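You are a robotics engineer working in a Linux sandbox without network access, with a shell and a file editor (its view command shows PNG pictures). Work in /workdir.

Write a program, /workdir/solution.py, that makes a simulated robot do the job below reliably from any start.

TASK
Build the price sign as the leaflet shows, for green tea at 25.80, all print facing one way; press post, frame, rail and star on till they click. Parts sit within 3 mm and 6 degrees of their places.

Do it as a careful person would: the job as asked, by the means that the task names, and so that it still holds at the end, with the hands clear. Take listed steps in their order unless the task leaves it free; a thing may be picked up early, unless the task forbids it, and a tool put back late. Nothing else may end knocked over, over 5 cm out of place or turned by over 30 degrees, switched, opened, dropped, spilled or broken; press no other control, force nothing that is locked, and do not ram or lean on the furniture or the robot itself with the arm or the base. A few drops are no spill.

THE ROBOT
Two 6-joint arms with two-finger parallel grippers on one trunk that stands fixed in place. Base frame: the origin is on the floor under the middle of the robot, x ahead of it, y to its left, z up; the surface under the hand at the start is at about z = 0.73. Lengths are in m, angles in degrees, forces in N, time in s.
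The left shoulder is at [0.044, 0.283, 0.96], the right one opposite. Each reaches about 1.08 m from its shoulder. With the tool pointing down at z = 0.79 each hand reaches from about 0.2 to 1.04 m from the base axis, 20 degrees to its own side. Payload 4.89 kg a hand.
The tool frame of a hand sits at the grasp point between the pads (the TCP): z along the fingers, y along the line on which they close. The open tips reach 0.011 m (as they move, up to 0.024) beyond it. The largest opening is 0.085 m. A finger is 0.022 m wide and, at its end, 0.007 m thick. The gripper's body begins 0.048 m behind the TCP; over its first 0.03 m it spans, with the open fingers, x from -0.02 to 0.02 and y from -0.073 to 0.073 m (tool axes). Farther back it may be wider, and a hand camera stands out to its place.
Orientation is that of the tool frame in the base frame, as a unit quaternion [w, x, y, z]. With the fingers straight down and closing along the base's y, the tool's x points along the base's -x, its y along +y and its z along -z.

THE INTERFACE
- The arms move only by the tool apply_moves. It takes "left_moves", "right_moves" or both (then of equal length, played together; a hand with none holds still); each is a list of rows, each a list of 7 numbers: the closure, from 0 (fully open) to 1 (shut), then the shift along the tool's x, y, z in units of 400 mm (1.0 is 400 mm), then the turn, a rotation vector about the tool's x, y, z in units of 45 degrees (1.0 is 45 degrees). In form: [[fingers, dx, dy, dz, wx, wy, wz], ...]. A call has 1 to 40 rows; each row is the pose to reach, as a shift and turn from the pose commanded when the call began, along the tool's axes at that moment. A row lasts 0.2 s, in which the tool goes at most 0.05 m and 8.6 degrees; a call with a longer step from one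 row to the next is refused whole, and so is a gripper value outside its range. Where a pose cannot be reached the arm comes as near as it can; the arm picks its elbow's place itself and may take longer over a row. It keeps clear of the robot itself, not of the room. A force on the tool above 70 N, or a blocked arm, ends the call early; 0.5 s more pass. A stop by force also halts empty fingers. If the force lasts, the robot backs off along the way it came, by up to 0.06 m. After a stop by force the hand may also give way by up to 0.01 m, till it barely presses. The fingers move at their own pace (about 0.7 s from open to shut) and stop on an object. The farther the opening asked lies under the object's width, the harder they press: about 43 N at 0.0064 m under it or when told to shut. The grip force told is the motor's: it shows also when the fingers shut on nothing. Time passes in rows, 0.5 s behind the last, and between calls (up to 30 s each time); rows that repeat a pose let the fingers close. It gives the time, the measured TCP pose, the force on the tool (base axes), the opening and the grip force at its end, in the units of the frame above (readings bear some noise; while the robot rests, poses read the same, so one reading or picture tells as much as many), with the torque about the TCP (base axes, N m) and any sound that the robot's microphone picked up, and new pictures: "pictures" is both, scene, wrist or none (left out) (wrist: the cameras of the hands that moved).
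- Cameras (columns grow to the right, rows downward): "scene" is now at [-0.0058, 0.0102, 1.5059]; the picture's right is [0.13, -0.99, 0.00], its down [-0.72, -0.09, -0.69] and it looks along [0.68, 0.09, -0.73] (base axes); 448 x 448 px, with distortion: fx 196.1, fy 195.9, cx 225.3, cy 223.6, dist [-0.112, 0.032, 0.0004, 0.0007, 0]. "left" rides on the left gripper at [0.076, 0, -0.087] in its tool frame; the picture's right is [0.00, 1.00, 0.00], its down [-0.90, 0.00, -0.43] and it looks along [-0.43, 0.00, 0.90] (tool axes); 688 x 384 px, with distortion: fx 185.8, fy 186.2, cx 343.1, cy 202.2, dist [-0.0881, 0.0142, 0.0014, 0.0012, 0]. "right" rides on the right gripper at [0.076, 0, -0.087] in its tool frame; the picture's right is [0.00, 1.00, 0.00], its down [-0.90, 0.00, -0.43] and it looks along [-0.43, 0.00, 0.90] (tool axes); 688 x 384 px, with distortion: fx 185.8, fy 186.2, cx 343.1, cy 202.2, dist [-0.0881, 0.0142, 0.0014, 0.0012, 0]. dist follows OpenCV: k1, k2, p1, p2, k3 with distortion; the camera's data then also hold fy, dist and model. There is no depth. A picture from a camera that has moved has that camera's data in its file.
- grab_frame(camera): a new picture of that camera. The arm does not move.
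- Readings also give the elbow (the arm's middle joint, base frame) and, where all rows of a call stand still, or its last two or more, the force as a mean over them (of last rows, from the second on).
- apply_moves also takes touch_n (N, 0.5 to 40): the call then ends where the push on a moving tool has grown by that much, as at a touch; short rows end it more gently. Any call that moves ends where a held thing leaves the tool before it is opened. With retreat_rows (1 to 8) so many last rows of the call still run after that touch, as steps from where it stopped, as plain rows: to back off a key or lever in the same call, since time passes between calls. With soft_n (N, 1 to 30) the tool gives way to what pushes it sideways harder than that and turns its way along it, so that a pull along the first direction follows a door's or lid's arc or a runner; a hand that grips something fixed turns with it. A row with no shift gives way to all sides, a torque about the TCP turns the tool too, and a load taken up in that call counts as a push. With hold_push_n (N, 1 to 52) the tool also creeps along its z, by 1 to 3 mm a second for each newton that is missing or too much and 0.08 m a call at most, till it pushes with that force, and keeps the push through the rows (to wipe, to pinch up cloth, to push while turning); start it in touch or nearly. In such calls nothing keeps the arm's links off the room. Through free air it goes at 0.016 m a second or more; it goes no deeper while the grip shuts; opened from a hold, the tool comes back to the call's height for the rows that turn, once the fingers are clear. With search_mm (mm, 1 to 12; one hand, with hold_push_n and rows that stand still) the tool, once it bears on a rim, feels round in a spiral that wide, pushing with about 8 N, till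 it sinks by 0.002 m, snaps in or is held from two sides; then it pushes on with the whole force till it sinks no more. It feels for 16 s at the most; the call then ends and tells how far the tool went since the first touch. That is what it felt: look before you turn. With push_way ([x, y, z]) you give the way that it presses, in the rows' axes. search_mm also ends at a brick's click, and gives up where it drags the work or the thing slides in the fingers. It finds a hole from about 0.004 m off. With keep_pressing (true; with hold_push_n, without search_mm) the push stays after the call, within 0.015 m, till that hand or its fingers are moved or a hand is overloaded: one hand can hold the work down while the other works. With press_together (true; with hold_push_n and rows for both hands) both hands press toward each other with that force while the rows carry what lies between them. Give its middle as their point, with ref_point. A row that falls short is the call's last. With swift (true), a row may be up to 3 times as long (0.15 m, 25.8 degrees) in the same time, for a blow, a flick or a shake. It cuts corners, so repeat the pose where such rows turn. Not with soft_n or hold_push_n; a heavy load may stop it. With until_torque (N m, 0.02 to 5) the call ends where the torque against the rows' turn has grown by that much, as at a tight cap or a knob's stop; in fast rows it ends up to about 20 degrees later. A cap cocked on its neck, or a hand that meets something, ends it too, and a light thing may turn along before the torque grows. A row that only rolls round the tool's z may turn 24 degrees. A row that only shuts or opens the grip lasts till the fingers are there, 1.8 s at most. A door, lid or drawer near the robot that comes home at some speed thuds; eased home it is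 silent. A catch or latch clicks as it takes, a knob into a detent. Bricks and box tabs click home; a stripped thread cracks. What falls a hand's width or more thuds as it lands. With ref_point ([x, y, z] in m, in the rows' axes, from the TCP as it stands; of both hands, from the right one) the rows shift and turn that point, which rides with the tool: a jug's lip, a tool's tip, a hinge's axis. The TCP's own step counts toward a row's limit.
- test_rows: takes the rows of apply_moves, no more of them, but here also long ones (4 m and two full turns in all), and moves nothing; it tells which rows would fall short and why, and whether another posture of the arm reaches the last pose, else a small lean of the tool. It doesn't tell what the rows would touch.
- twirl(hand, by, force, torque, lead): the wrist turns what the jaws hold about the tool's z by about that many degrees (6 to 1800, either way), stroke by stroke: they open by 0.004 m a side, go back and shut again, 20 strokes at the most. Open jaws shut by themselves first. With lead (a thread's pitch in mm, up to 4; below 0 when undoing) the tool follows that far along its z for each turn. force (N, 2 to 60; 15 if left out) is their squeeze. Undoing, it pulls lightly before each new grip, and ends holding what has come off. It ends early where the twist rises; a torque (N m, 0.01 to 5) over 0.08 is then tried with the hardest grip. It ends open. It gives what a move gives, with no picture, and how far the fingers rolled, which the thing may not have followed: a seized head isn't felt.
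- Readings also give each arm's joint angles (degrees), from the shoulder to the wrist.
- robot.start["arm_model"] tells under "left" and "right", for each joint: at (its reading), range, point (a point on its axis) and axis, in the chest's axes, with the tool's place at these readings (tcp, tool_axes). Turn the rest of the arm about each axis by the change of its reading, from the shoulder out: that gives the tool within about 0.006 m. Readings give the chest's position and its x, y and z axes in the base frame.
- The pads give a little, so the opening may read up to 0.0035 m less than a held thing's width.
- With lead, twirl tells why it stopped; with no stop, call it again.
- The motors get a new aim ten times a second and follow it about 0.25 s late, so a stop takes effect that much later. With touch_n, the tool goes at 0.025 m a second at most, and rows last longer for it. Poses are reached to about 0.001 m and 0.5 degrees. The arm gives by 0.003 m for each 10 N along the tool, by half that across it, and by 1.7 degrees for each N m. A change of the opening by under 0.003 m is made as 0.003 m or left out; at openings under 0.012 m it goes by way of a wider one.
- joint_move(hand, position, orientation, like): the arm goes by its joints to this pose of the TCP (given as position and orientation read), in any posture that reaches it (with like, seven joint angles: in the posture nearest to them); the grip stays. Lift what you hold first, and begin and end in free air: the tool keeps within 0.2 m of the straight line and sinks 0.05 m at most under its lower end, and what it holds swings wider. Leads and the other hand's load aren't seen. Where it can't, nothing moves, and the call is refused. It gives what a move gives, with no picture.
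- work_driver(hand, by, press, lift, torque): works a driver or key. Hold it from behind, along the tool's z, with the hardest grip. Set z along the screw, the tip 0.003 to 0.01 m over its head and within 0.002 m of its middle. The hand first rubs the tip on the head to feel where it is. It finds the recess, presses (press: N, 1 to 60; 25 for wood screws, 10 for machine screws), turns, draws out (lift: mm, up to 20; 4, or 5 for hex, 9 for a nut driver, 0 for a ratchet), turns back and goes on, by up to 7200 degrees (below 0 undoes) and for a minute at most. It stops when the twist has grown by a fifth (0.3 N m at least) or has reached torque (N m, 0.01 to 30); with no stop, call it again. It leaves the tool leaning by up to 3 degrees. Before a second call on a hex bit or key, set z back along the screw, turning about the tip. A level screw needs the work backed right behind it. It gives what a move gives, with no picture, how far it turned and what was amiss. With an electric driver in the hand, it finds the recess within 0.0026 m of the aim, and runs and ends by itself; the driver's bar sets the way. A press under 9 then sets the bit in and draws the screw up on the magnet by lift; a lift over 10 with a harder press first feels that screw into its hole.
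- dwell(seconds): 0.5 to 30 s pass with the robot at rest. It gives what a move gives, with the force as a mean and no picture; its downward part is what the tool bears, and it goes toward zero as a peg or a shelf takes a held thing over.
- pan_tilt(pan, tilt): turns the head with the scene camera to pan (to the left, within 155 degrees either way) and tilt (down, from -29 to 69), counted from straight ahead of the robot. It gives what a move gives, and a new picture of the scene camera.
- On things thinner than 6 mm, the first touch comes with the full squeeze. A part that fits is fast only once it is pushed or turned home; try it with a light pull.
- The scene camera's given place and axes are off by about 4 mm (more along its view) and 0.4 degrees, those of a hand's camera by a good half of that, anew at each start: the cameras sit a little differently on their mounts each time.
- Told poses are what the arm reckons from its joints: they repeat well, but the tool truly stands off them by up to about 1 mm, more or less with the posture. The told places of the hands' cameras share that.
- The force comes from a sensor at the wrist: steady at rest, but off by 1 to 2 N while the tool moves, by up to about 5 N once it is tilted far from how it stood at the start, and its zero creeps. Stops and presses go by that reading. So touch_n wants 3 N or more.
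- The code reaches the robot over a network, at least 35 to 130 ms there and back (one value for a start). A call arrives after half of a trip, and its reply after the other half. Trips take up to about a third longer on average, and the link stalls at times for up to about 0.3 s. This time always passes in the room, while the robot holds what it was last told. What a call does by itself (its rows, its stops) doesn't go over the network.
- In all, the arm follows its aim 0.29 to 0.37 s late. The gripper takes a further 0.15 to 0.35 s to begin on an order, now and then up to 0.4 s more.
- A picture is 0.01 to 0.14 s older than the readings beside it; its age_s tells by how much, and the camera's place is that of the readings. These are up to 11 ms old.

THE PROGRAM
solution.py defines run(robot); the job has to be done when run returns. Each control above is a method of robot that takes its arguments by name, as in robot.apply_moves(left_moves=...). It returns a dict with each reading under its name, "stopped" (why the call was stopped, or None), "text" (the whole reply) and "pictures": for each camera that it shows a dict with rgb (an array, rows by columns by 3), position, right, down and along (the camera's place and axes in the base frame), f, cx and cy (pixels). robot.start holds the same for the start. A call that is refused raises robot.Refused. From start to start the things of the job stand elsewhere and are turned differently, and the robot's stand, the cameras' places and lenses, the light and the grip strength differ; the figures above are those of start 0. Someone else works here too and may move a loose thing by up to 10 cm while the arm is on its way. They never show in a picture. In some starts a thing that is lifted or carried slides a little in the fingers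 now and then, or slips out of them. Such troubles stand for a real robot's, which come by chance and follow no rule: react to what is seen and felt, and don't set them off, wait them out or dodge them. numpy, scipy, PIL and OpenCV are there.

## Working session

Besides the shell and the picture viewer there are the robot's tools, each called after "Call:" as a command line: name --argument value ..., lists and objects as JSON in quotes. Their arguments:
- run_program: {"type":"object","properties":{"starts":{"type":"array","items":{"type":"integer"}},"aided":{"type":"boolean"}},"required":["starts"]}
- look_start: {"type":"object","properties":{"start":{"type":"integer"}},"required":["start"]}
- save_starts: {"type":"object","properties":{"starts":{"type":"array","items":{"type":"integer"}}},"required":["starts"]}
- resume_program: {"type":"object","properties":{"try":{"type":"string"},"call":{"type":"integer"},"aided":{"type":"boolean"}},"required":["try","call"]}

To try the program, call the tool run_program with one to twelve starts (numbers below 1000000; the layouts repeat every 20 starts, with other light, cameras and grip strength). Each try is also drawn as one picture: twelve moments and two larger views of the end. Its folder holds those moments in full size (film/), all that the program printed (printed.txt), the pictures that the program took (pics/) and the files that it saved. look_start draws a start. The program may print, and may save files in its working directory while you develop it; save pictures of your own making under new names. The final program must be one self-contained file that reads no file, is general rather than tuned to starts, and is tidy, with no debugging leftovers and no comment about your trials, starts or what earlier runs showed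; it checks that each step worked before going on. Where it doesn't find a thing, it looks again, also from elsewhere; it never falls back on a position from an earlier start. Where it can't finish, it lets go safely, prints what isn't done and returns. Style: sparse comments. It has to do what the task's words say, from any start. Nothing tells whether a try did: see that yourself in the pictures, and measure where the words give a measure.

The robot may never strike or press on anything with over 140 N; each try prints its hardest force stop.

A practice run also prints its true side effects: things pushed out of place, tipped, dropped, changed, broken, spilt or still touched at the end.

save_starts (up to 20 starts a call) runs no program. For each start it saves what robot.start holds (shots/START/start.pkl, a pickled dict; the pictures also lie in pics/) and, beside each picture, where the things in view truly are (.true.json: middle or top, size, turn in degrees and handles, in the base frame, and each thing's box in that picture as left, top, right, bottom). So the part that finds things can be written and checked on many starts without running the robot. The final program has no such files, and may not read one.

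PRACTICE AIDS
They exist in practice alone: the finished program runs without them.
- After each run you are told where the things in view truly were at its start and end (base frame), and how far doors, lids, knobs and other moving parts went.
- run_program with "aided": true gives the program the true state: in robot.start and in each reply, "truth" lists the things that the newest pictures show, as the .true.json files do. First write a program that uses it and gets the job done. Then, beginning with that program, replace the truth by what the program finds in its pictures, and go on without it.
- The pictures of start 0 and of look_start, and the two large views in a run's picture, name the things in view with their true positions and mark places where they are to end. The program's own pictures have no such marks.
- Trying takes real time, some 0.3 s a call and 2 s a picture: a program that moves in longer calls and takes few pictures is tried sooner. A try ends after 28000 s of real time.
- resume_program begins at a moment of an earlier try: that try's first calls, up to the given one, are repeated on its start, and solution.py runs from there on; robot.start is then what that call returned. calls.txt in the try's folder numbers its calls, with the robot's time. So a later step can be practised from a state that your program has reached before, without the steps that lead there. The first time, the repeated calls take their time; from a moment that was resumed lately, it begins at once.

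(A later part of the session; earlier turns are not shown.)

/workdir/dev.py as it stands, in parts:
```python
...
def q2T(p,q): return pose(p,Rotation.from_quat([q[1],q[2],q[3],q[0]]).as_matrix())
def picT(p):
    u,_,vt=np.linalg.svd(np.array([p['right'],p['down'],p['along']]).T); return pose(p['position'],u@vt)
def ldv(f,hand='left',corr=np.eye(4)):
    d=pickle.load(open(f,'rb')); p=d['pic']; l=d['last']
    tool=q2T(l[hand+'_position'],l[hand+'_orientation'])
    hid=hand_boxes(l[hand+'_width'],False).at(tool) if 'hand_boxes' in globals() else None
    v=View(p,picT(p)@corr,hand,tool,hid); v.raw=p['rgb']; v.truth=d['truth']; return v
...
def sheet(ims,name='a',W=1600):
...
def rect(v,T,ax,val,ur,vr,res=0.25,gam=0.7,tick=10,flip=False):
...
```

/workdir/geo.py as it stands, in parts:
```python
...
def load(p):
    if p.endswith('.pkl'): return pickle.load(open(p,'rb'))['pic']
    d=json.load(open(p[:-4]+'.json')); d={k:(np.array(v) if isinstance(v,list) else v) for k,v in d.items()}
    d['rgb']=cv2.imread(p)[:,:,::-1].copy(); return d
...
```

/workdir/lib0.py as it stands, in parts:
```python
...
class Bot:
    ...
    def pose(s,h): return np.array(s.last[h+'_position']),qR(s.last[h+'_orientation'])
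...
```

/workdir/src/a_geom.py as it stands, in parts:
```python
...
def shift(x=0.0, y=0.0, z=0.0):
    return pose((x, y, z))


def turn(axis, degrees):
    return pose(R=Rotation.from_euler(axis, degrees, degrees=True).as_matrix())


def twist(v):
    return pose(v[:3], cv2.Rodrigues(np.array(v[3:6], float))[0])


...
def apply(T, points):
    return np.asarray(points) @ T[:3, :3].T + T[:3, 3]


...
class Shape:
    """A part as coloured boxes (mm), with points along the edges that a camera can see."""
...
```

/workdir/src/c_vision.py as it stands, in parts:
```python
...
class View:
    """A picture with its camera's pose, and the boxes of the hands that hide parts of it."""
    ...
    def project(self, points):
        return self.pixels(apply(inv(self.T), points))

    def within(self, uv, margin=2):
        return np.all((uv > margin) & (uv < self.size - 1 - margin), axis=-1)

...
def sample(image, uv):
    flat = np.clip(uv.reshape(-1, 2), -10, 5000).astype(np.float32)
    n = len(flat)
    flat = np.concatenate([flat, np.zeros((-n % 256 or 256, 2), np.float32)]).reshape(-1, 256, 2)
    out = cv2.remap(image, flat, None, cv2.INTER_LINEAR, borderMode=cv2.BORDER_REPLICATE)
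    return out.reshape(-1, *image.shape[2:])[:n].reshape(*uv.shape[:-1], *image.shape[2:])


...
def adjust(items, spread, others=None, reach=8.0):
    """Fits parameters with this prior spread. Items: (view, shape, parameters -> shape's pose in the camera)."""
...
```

View /workdir/v/a.png

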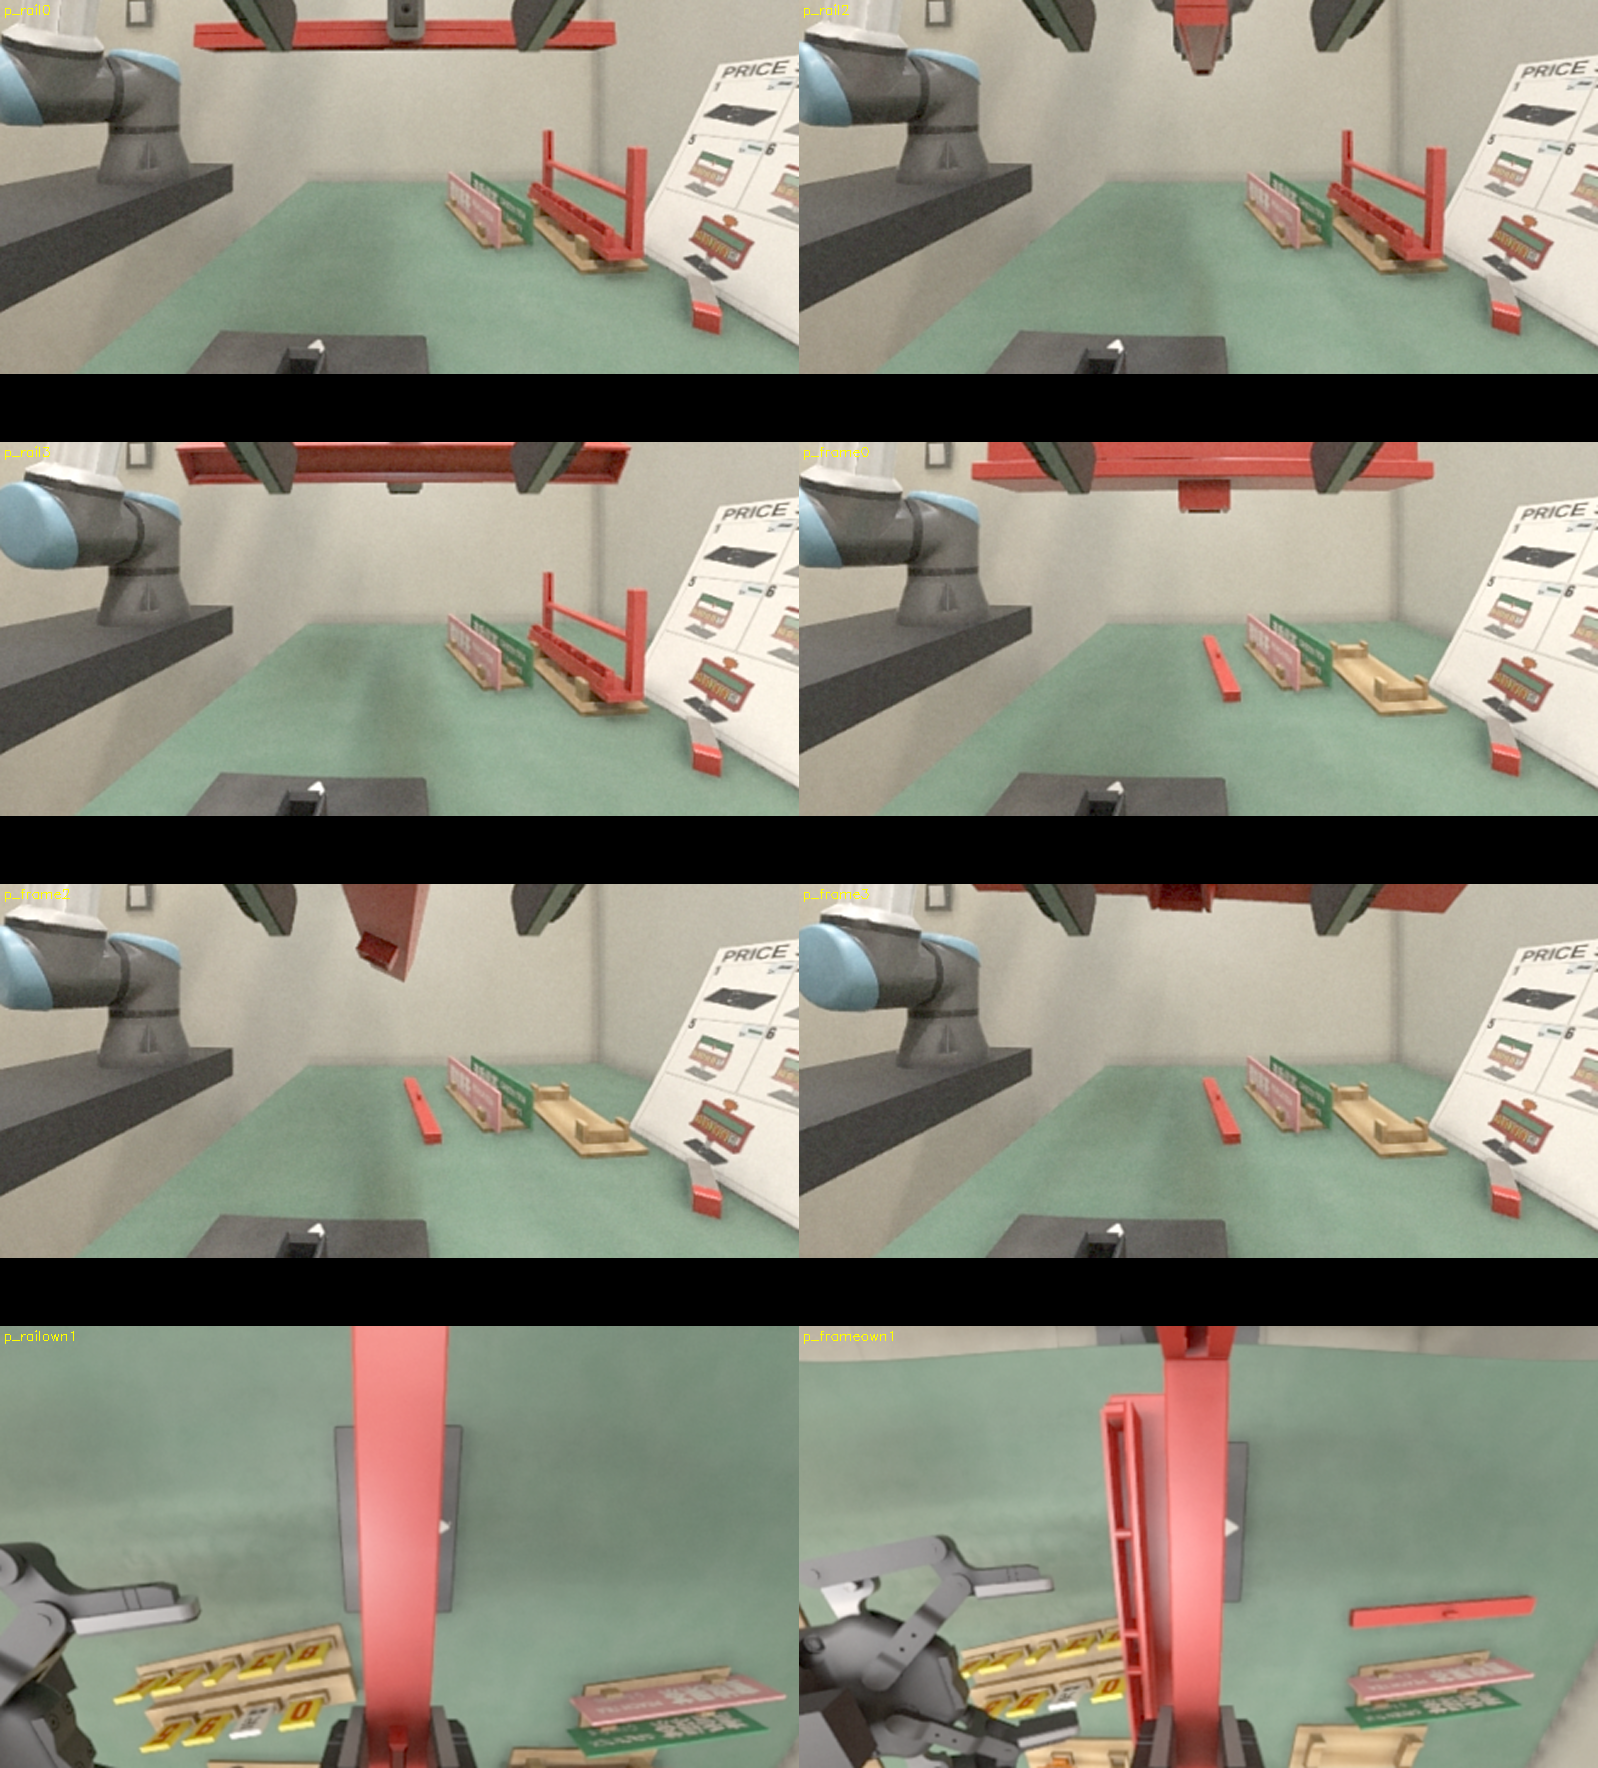

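```bash
cd /workdir; cat > t4.py <<'E'
from dev import *
R='runs/005_start9/'
vs=[ldv(R+f'p_star{i}.pkl','right') for i in range(4)]; vt=[ldv(R+f'p_tiles{i}.pkl','right') for i in range(3)]
rack=Shape([(-100,100,-35,35,0,10,'any')]); Tr=shift(0.653,-0.282,0.73)@turn('z',-98)
tr=Shape([(-140,140,-45,45,0,8,'any'),(-140,140,11,45,8,30,'any')]+[(x-w,x+w,-31,-25,8,68,'any') for x,w in((-108,19),(-54,19),(0,7),(54,19),(108,19))]+[(x-w,x+w,25,31,30,90,'any') for x,w in((-87,19),(-29,17.5),(29,19),(87,19))]); Tt=shift(0.52,-0.251,0.73)@turn('z',-88)
items=[(v,rack,(lambda x,v=v: inv(v.T@twist(x[:6]))@Tr@twist(x[6:12]))) for v in vs]+[(v,tr,(lambda x,v=v: inv(v.T@twist(x[:6]))@Tt@twist(x[12:18]))) for v in vt+vs]
x,q,C,_=adjust(items,[.003]*3+[.005]*3+[.003,.003,.001,.002,.002,.02]*2,reach=5);print(q,x.reshape(-1,6)*[1e3,1e3,1e3,57.3,57.3,57.3])
for v in vs+vt: v.T=v.T@twist(x[:6])
Tr=Tr@twist(x[6:12]);Tt=Tt@twist(x[12:])
pickle.dump(([v.T for v in vs+vt],Tr,Tt),open('st.pkl','wb'))
Ts=Tr@shift(0.035,0,0.01)
vh=[ldv('runs/006_start17/p_'+n+'.pkl','right') for n in('h0','h6','h9','hs')]
L=[pickle.load(open('runs/006_start17/p_'+n+'.pkl','rb'))['last'] for n in('h0','h6','h9','hs')]
H=[q2T(l['left_position'],l['left_orientation']) for l in L]
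vc=[ldv(f'runs/006_start17/p_cards{i}.pkl',corr=np.load('cl17.npy')) for i in range(3)]
sheet([rect(vs[0],Ts,'xz',-2.5,(-42,42),(-2,70),0.15,tick=5),rect(vs[1],Ts,'xy',20,(-115,45),(-25,25),0.2,tick=5),rect(vt[1],Tt,'xy',22,(-150,150),(-50,50),0.3),rect(vt[2],Tt,'yz',140,(-55,55),(-5,45),0.25)]+[rect(v,h,'yz',0,(-90,90),(-170,35),0.45,0.5) for v,h in zip(vh[:3],H)]+[rect(vh[3],H[3],'xz',0,(-70,110),(-170,35),0.45,0.5)],W=1650)
E
python3 t4.py
```

```text
0.1963008849784131 [[ 0.1932  1.9906  0.2631 -0.057   0.2205 -0.1673]
 [-0.7869 -0.0306  0.0404  0.0001 -0.004   0.2186]
 [-0.3675 -0.2327  0.3996  0.0587 -0.0174 -0.2346]]
```

View /workdir/v/a.png

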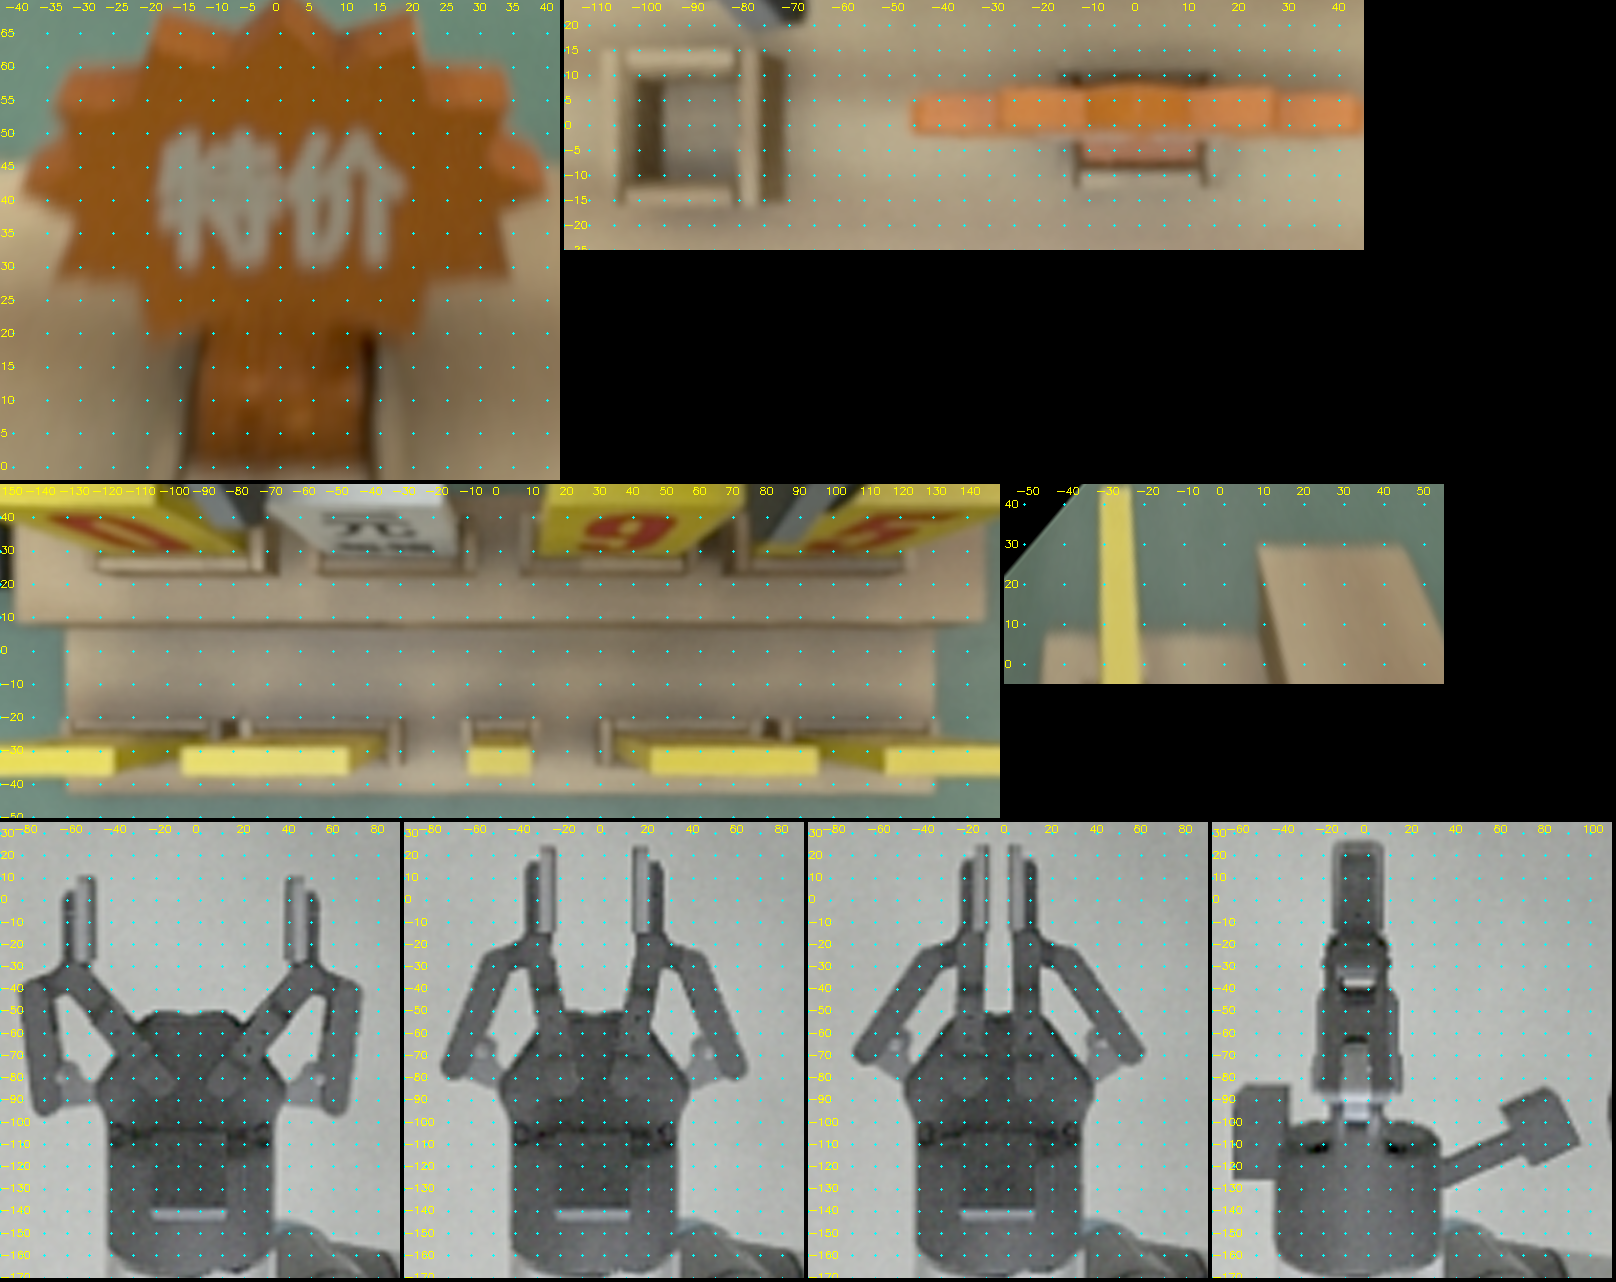

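Call:
save_starts --starts '[20,21,22,23,24,25,26,27,28,29,30,31,32,33,34,35,36,37,38,39]'

```text
shots/20: start.pkl, pics/000_scene.true.json, pics/000_right.true.json, pics/000_left.true.json
shots/21: start.pkl, pics/000_scene.true.json, pics/000_right.true.json, pics/000_left.true.json
shots/22: start.pkl, pics/000_scene.true.json, pics/000_right.true.json, pics/000_left.true.json
shots/23: start.pkl, pics/000_scene.true.json, pics/000_right.true.json, pics/000_left.true.json
shots/24: start.pkl, pics/000_scene.true.json, pics/000_right.true.json, pics/000_left.true.json
shots/25: start.pkl, pics/000_scene.true.json, pics/000_right.true.json, pics/000_left.true.json
shots/26: start.pkl, pics/000_scene.true.json, pics/000_right.true.json, pics/000_left.true.json
shots/27: start.pkl, pics/000_scene.true.json, pics/000_right.true.json, pics/000_left.true.json
shots/28: start.pkl, pics/000_scene.true.json, pics/000_right.true.json, pics/000_left.true.json
shots/29: start.pkl, pics/000_scene.true.json, pics/000_right.true.json, pics/000_left.true.json
shots/30: start.pkl, pics/000_scene.true.json, pics/000_right.true.json, pics/000_left.true.json
shots/31: start.pkl, pics/000_scene.true.json, pics/000_right.true.json, pics/000_left.true.json
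shots/32: start.pkl, pics/000_scene.true.json, pics/000_right.true.json, pics/000_left.true.json
shots/33: start.pkl, pics/000_scene.true.json, pics/000_right.true.json, pics/000_left.true.json
shots/34: start.pkl, pics/000_scene.true.json, pics/000_right.true.json, pics/000_left.true.json
shots/35: start.pkl, pics/000_scene.true.json, pics/000_right.true.json, pics/000_left.true.json
shots/36: start.pkl, pics/000_scene.true.json, pics/000_right.true.json, pics/000_left.true.json
shots/37: start.pkl, pics/000_scene.true.json, pics/000_right.true.json, pics/000_left.true.json
shots/38: start.pkl, pics/000_scene.true.json, pics/000_right.true.json, pics/000_left.true.json
shots/39: start.pkl, pics/000_scene.true.json, pics/000_right.true.json, pics/000_left.true.json
```

```bash
cd /workdir
cat > t5.py <<'E'
from dev import *
import collections
S=collections.defaultdict(list); ims=[]
for s in range(40):
    d=pickle.load(open(f'shots/{s}/start.pkl','rb'))
    tr={}
    for c in ('scene','left','right'):
        for t in json.load(open(f'shots/{s%20}/pics/000_{c}.true.json'))['things']: tr[t['name']]=t
    P=lambda n: pose(tr[n]['centre'])@turn('z',tr[n]['yaw'])
    for c in HANDS:
        p=d['pictures'][c]; v=View(p,picT(p))
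        def add(k,T,pts):
            uv=v.project(apply(T,np.array(pts)*MM)); ok=v.within(uv,5)&(uv[:,1]<222)&(abs(uv[:,0]-343)<230)
            if ok.sum()>=max(1,len(pts)//2): S[k].append(np.median(sample(v.rgb,uv[ok]),0))
        add('rail',P('top rail'),[(x,0,2) for x in range(-110,111,25)])
        add('foot',P('sign foot'),[(x,y,-8) for x in(-70,-40,40,70) for y in(-40,0,40)])
        add('arrow',P('sign foot'),[(0,-42,-8)])
        add('table',P('top rail')@turn('z',-90-tr['top rail']['yaw']),[(x,-60,-13) for x in range(-110,111,25)])
        if c=='left': add('green',P('green tea card'),[(x,0,26) for x in range(-110,111,25)]); add('pink',P('green tea card'),[(x,-50,26) for x in range(-110,111,25)])
        if c=='right':
            add('tiletop',P('figure zero tile'),[(x,0,30) for x in(-8,0,8)]); add('white',P('white currency tile'),[(x,0,30) for x in(-8,0,8)]); add('wood',P('point tile'),[(x,-12,-30) for x in(-25,-20,20,25)]); add('star',P('orange star'),[(x,0,18) for x in(-12,0,12)])
    if s<20:
        p=d['pictures']['scene']; v=View(p,picT(p)); v.raw=p['rgb']
        im=rect(v,shift(0,0,0.73),'yx',0,(-700,800),(150,1250),5,tick=0)[:,::-1].copy()
        for x in range(200,1201,100): cv2.line(im,(0,(1250-x)//5),(8 if x%500 else 20,(1250-x)//5),(255,255,0))
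        # table edge along y=0
        xs=np.arange(0.15,0.6,0.002); rgb=sample(v.rgb,v.project(np.c_[xs,0*xs-0.05,0*xs+0.73])); g=rgb[:,1]/(rgb[:,0]+1)
        print(s,'edge',xs[np.argmax(g>1.2)].round(3),'rail',tr['top rail']['centre'][0],'tiles',tr['point tile']['centre'][0],'foot',tr['sign foot']['centre'][:2]); ims.append(im)
sheet(ims[:10],W=1530)
for k,a in S.items():
    a=np.array(a); print(k,len(a),'g/r',np.percentile(a[:,1]/a[:,0],[0,10,50,90,100]).round(2),'b/r',np.percentile(a[:,2]/a[:,0],[0,10,50,90,100]).round(2),'b/g',np.percentile(a[:,2]/a[:,1],[0,10,50,90,100]).round(2),'max',np.percentile(a.max(1),[0,50,100]).round())
E
python3 t5.py
```

```text
0 edge 0.286 rail 0.571 tiles 0.638 foot [0.565, 0.104]
1 edge 0.182 rail 0.467 tiles 0.474 foot [0.51, 0.062]
2 edge 0.286 rail 0.566 tiles 0.642 foot [0.625, -0.013]
3 edge 0.286 rail 0.577 tiles 0.627 foot [0.664, 0.111]
4 edge 0.284 rail 0.573 tiles 0.584 foot [0.661, 0.065]
5 edge 0.334 rail 0.617 tiles 0.666 foot [0.778, 0.021]
6 edge 0.24 rail 0.514 tiles 0.598 foot [0.661, 0.144]
7 edge 0.29 rail 0.569 tiles 0.598 foot [0.726, 0.077]
8 edge 0.226 rail 0.466 tiles 0.524 foot [0.576, 0.094]
9 edge 0.19 rail 0.464 tiles 0.492 foot [0.588, 0.004]
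10 edge 0.242 rail 0.519 tiles 0.554 foot [0.662, 0.047]
11 edge 0.378 rail 0.524 tiles 0.616 foot [0.552, 0.017]
12 edge 0.274 rail 0.473 tiles 0.545 foot [0.657, -0.044]
13 edge 0.332 rail 0.625 tiles 0.664 foot [0.779, 0.028]
14 edge 0.292 rail 0.569 tiles 0.614 foot [0.637, 0.04]
15 edge 0.348 rail 0.618 tiles 0.7 foot [0.738, 0.117]
16 edge 0.386 rail 0.476 tiles 0.541 foot [0.577, 0.039]
17 edge 0.324 rail 0.628 tiles 0.673 foot [0.646, -0.043]
18 edge 0.29 rail 0.578 tiles 0.614 foot [0.711, 0.01]
19 edge 0.19 rail 0.468 tiles 0.533 foot [0.593, 0.039]
rail 43 g/r [0.23 0.25 0.27 0.33 0.41] b/r [0.18 0.2  0.24 0.31 0.39] b/g [0.76 0.78 0.85 0.93 0.99] max [ 99. 177. 230.]
foot 73 g/r [0.91 0.93 0.96 1.   1.05] b/r [0.79 0.82 0.89 0.97 1.06] b/g [0.85 0.88 0.92 0.97 1.03] max [ 42.  65. 129.]
arrow 66 g/r [0.93 0.96 0.99 1.   1.04] b/r [0.85 0.87 0.93 0.99 1.07] b/g [0.88 0.91 0.95 0.99 1.03] max [ 68. 219. 255.]
table 40 g/r [1.16 1.19 1.25 1.31 1.37] b/r [0.87 0.9  0.99 1.08 1.11] b/g [0.72 0.75 0.78 0.84 0.85] max [ 53.  96. 137.]
green 29 g/r [0.89 1.33 1.75 1.94 2.26] b/r [0.61 0.82 1.13 1.23 1.37] b/g [0.57 0.59 0.64 0.71 0.73] max [ 53.  89. 127.]
pink 38 g/r [0.59 0.62 0.65 0.69 0.75] b/r [0.43 0.54 0.58 0.63 0.69] b/g [0.67 0.85 0.91 0.95 0.98] max [ 82. 163. 235.]
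wood 39 g/r [0.79 0.8  0.84 0.86 0.91] b/r [0.27 0.53 0.59 0.64 0.71] b/g [0.32 0.66 0.71 0.75 0.79] max [130. 171. 220.]
tiletop 30 g/r [0.83 0.85 0.92 1.   1.1 ] b/r [0.21 0.24 0.35 0.47 0.6 ] b/g [0.23 0.28 0.38 0.51 0.54] max [145. 215. 253.]
white 30 g/r [0.83 0.96 1.   1.03 1.11] b/r [0.65 0.85 0.92 0.98 1.  ] b/g [0.78 0.87 0.93 0.97 0.98] max [141. 220. 255.]
star 12 g/r [0.46 0.49 0.51 0.55 0.55] b/r [0.1  0.12 0.18 0.23 0.25] b/g [0.21 0.25 0.36 0.41 0.46] max [153. 194. 222.]
```

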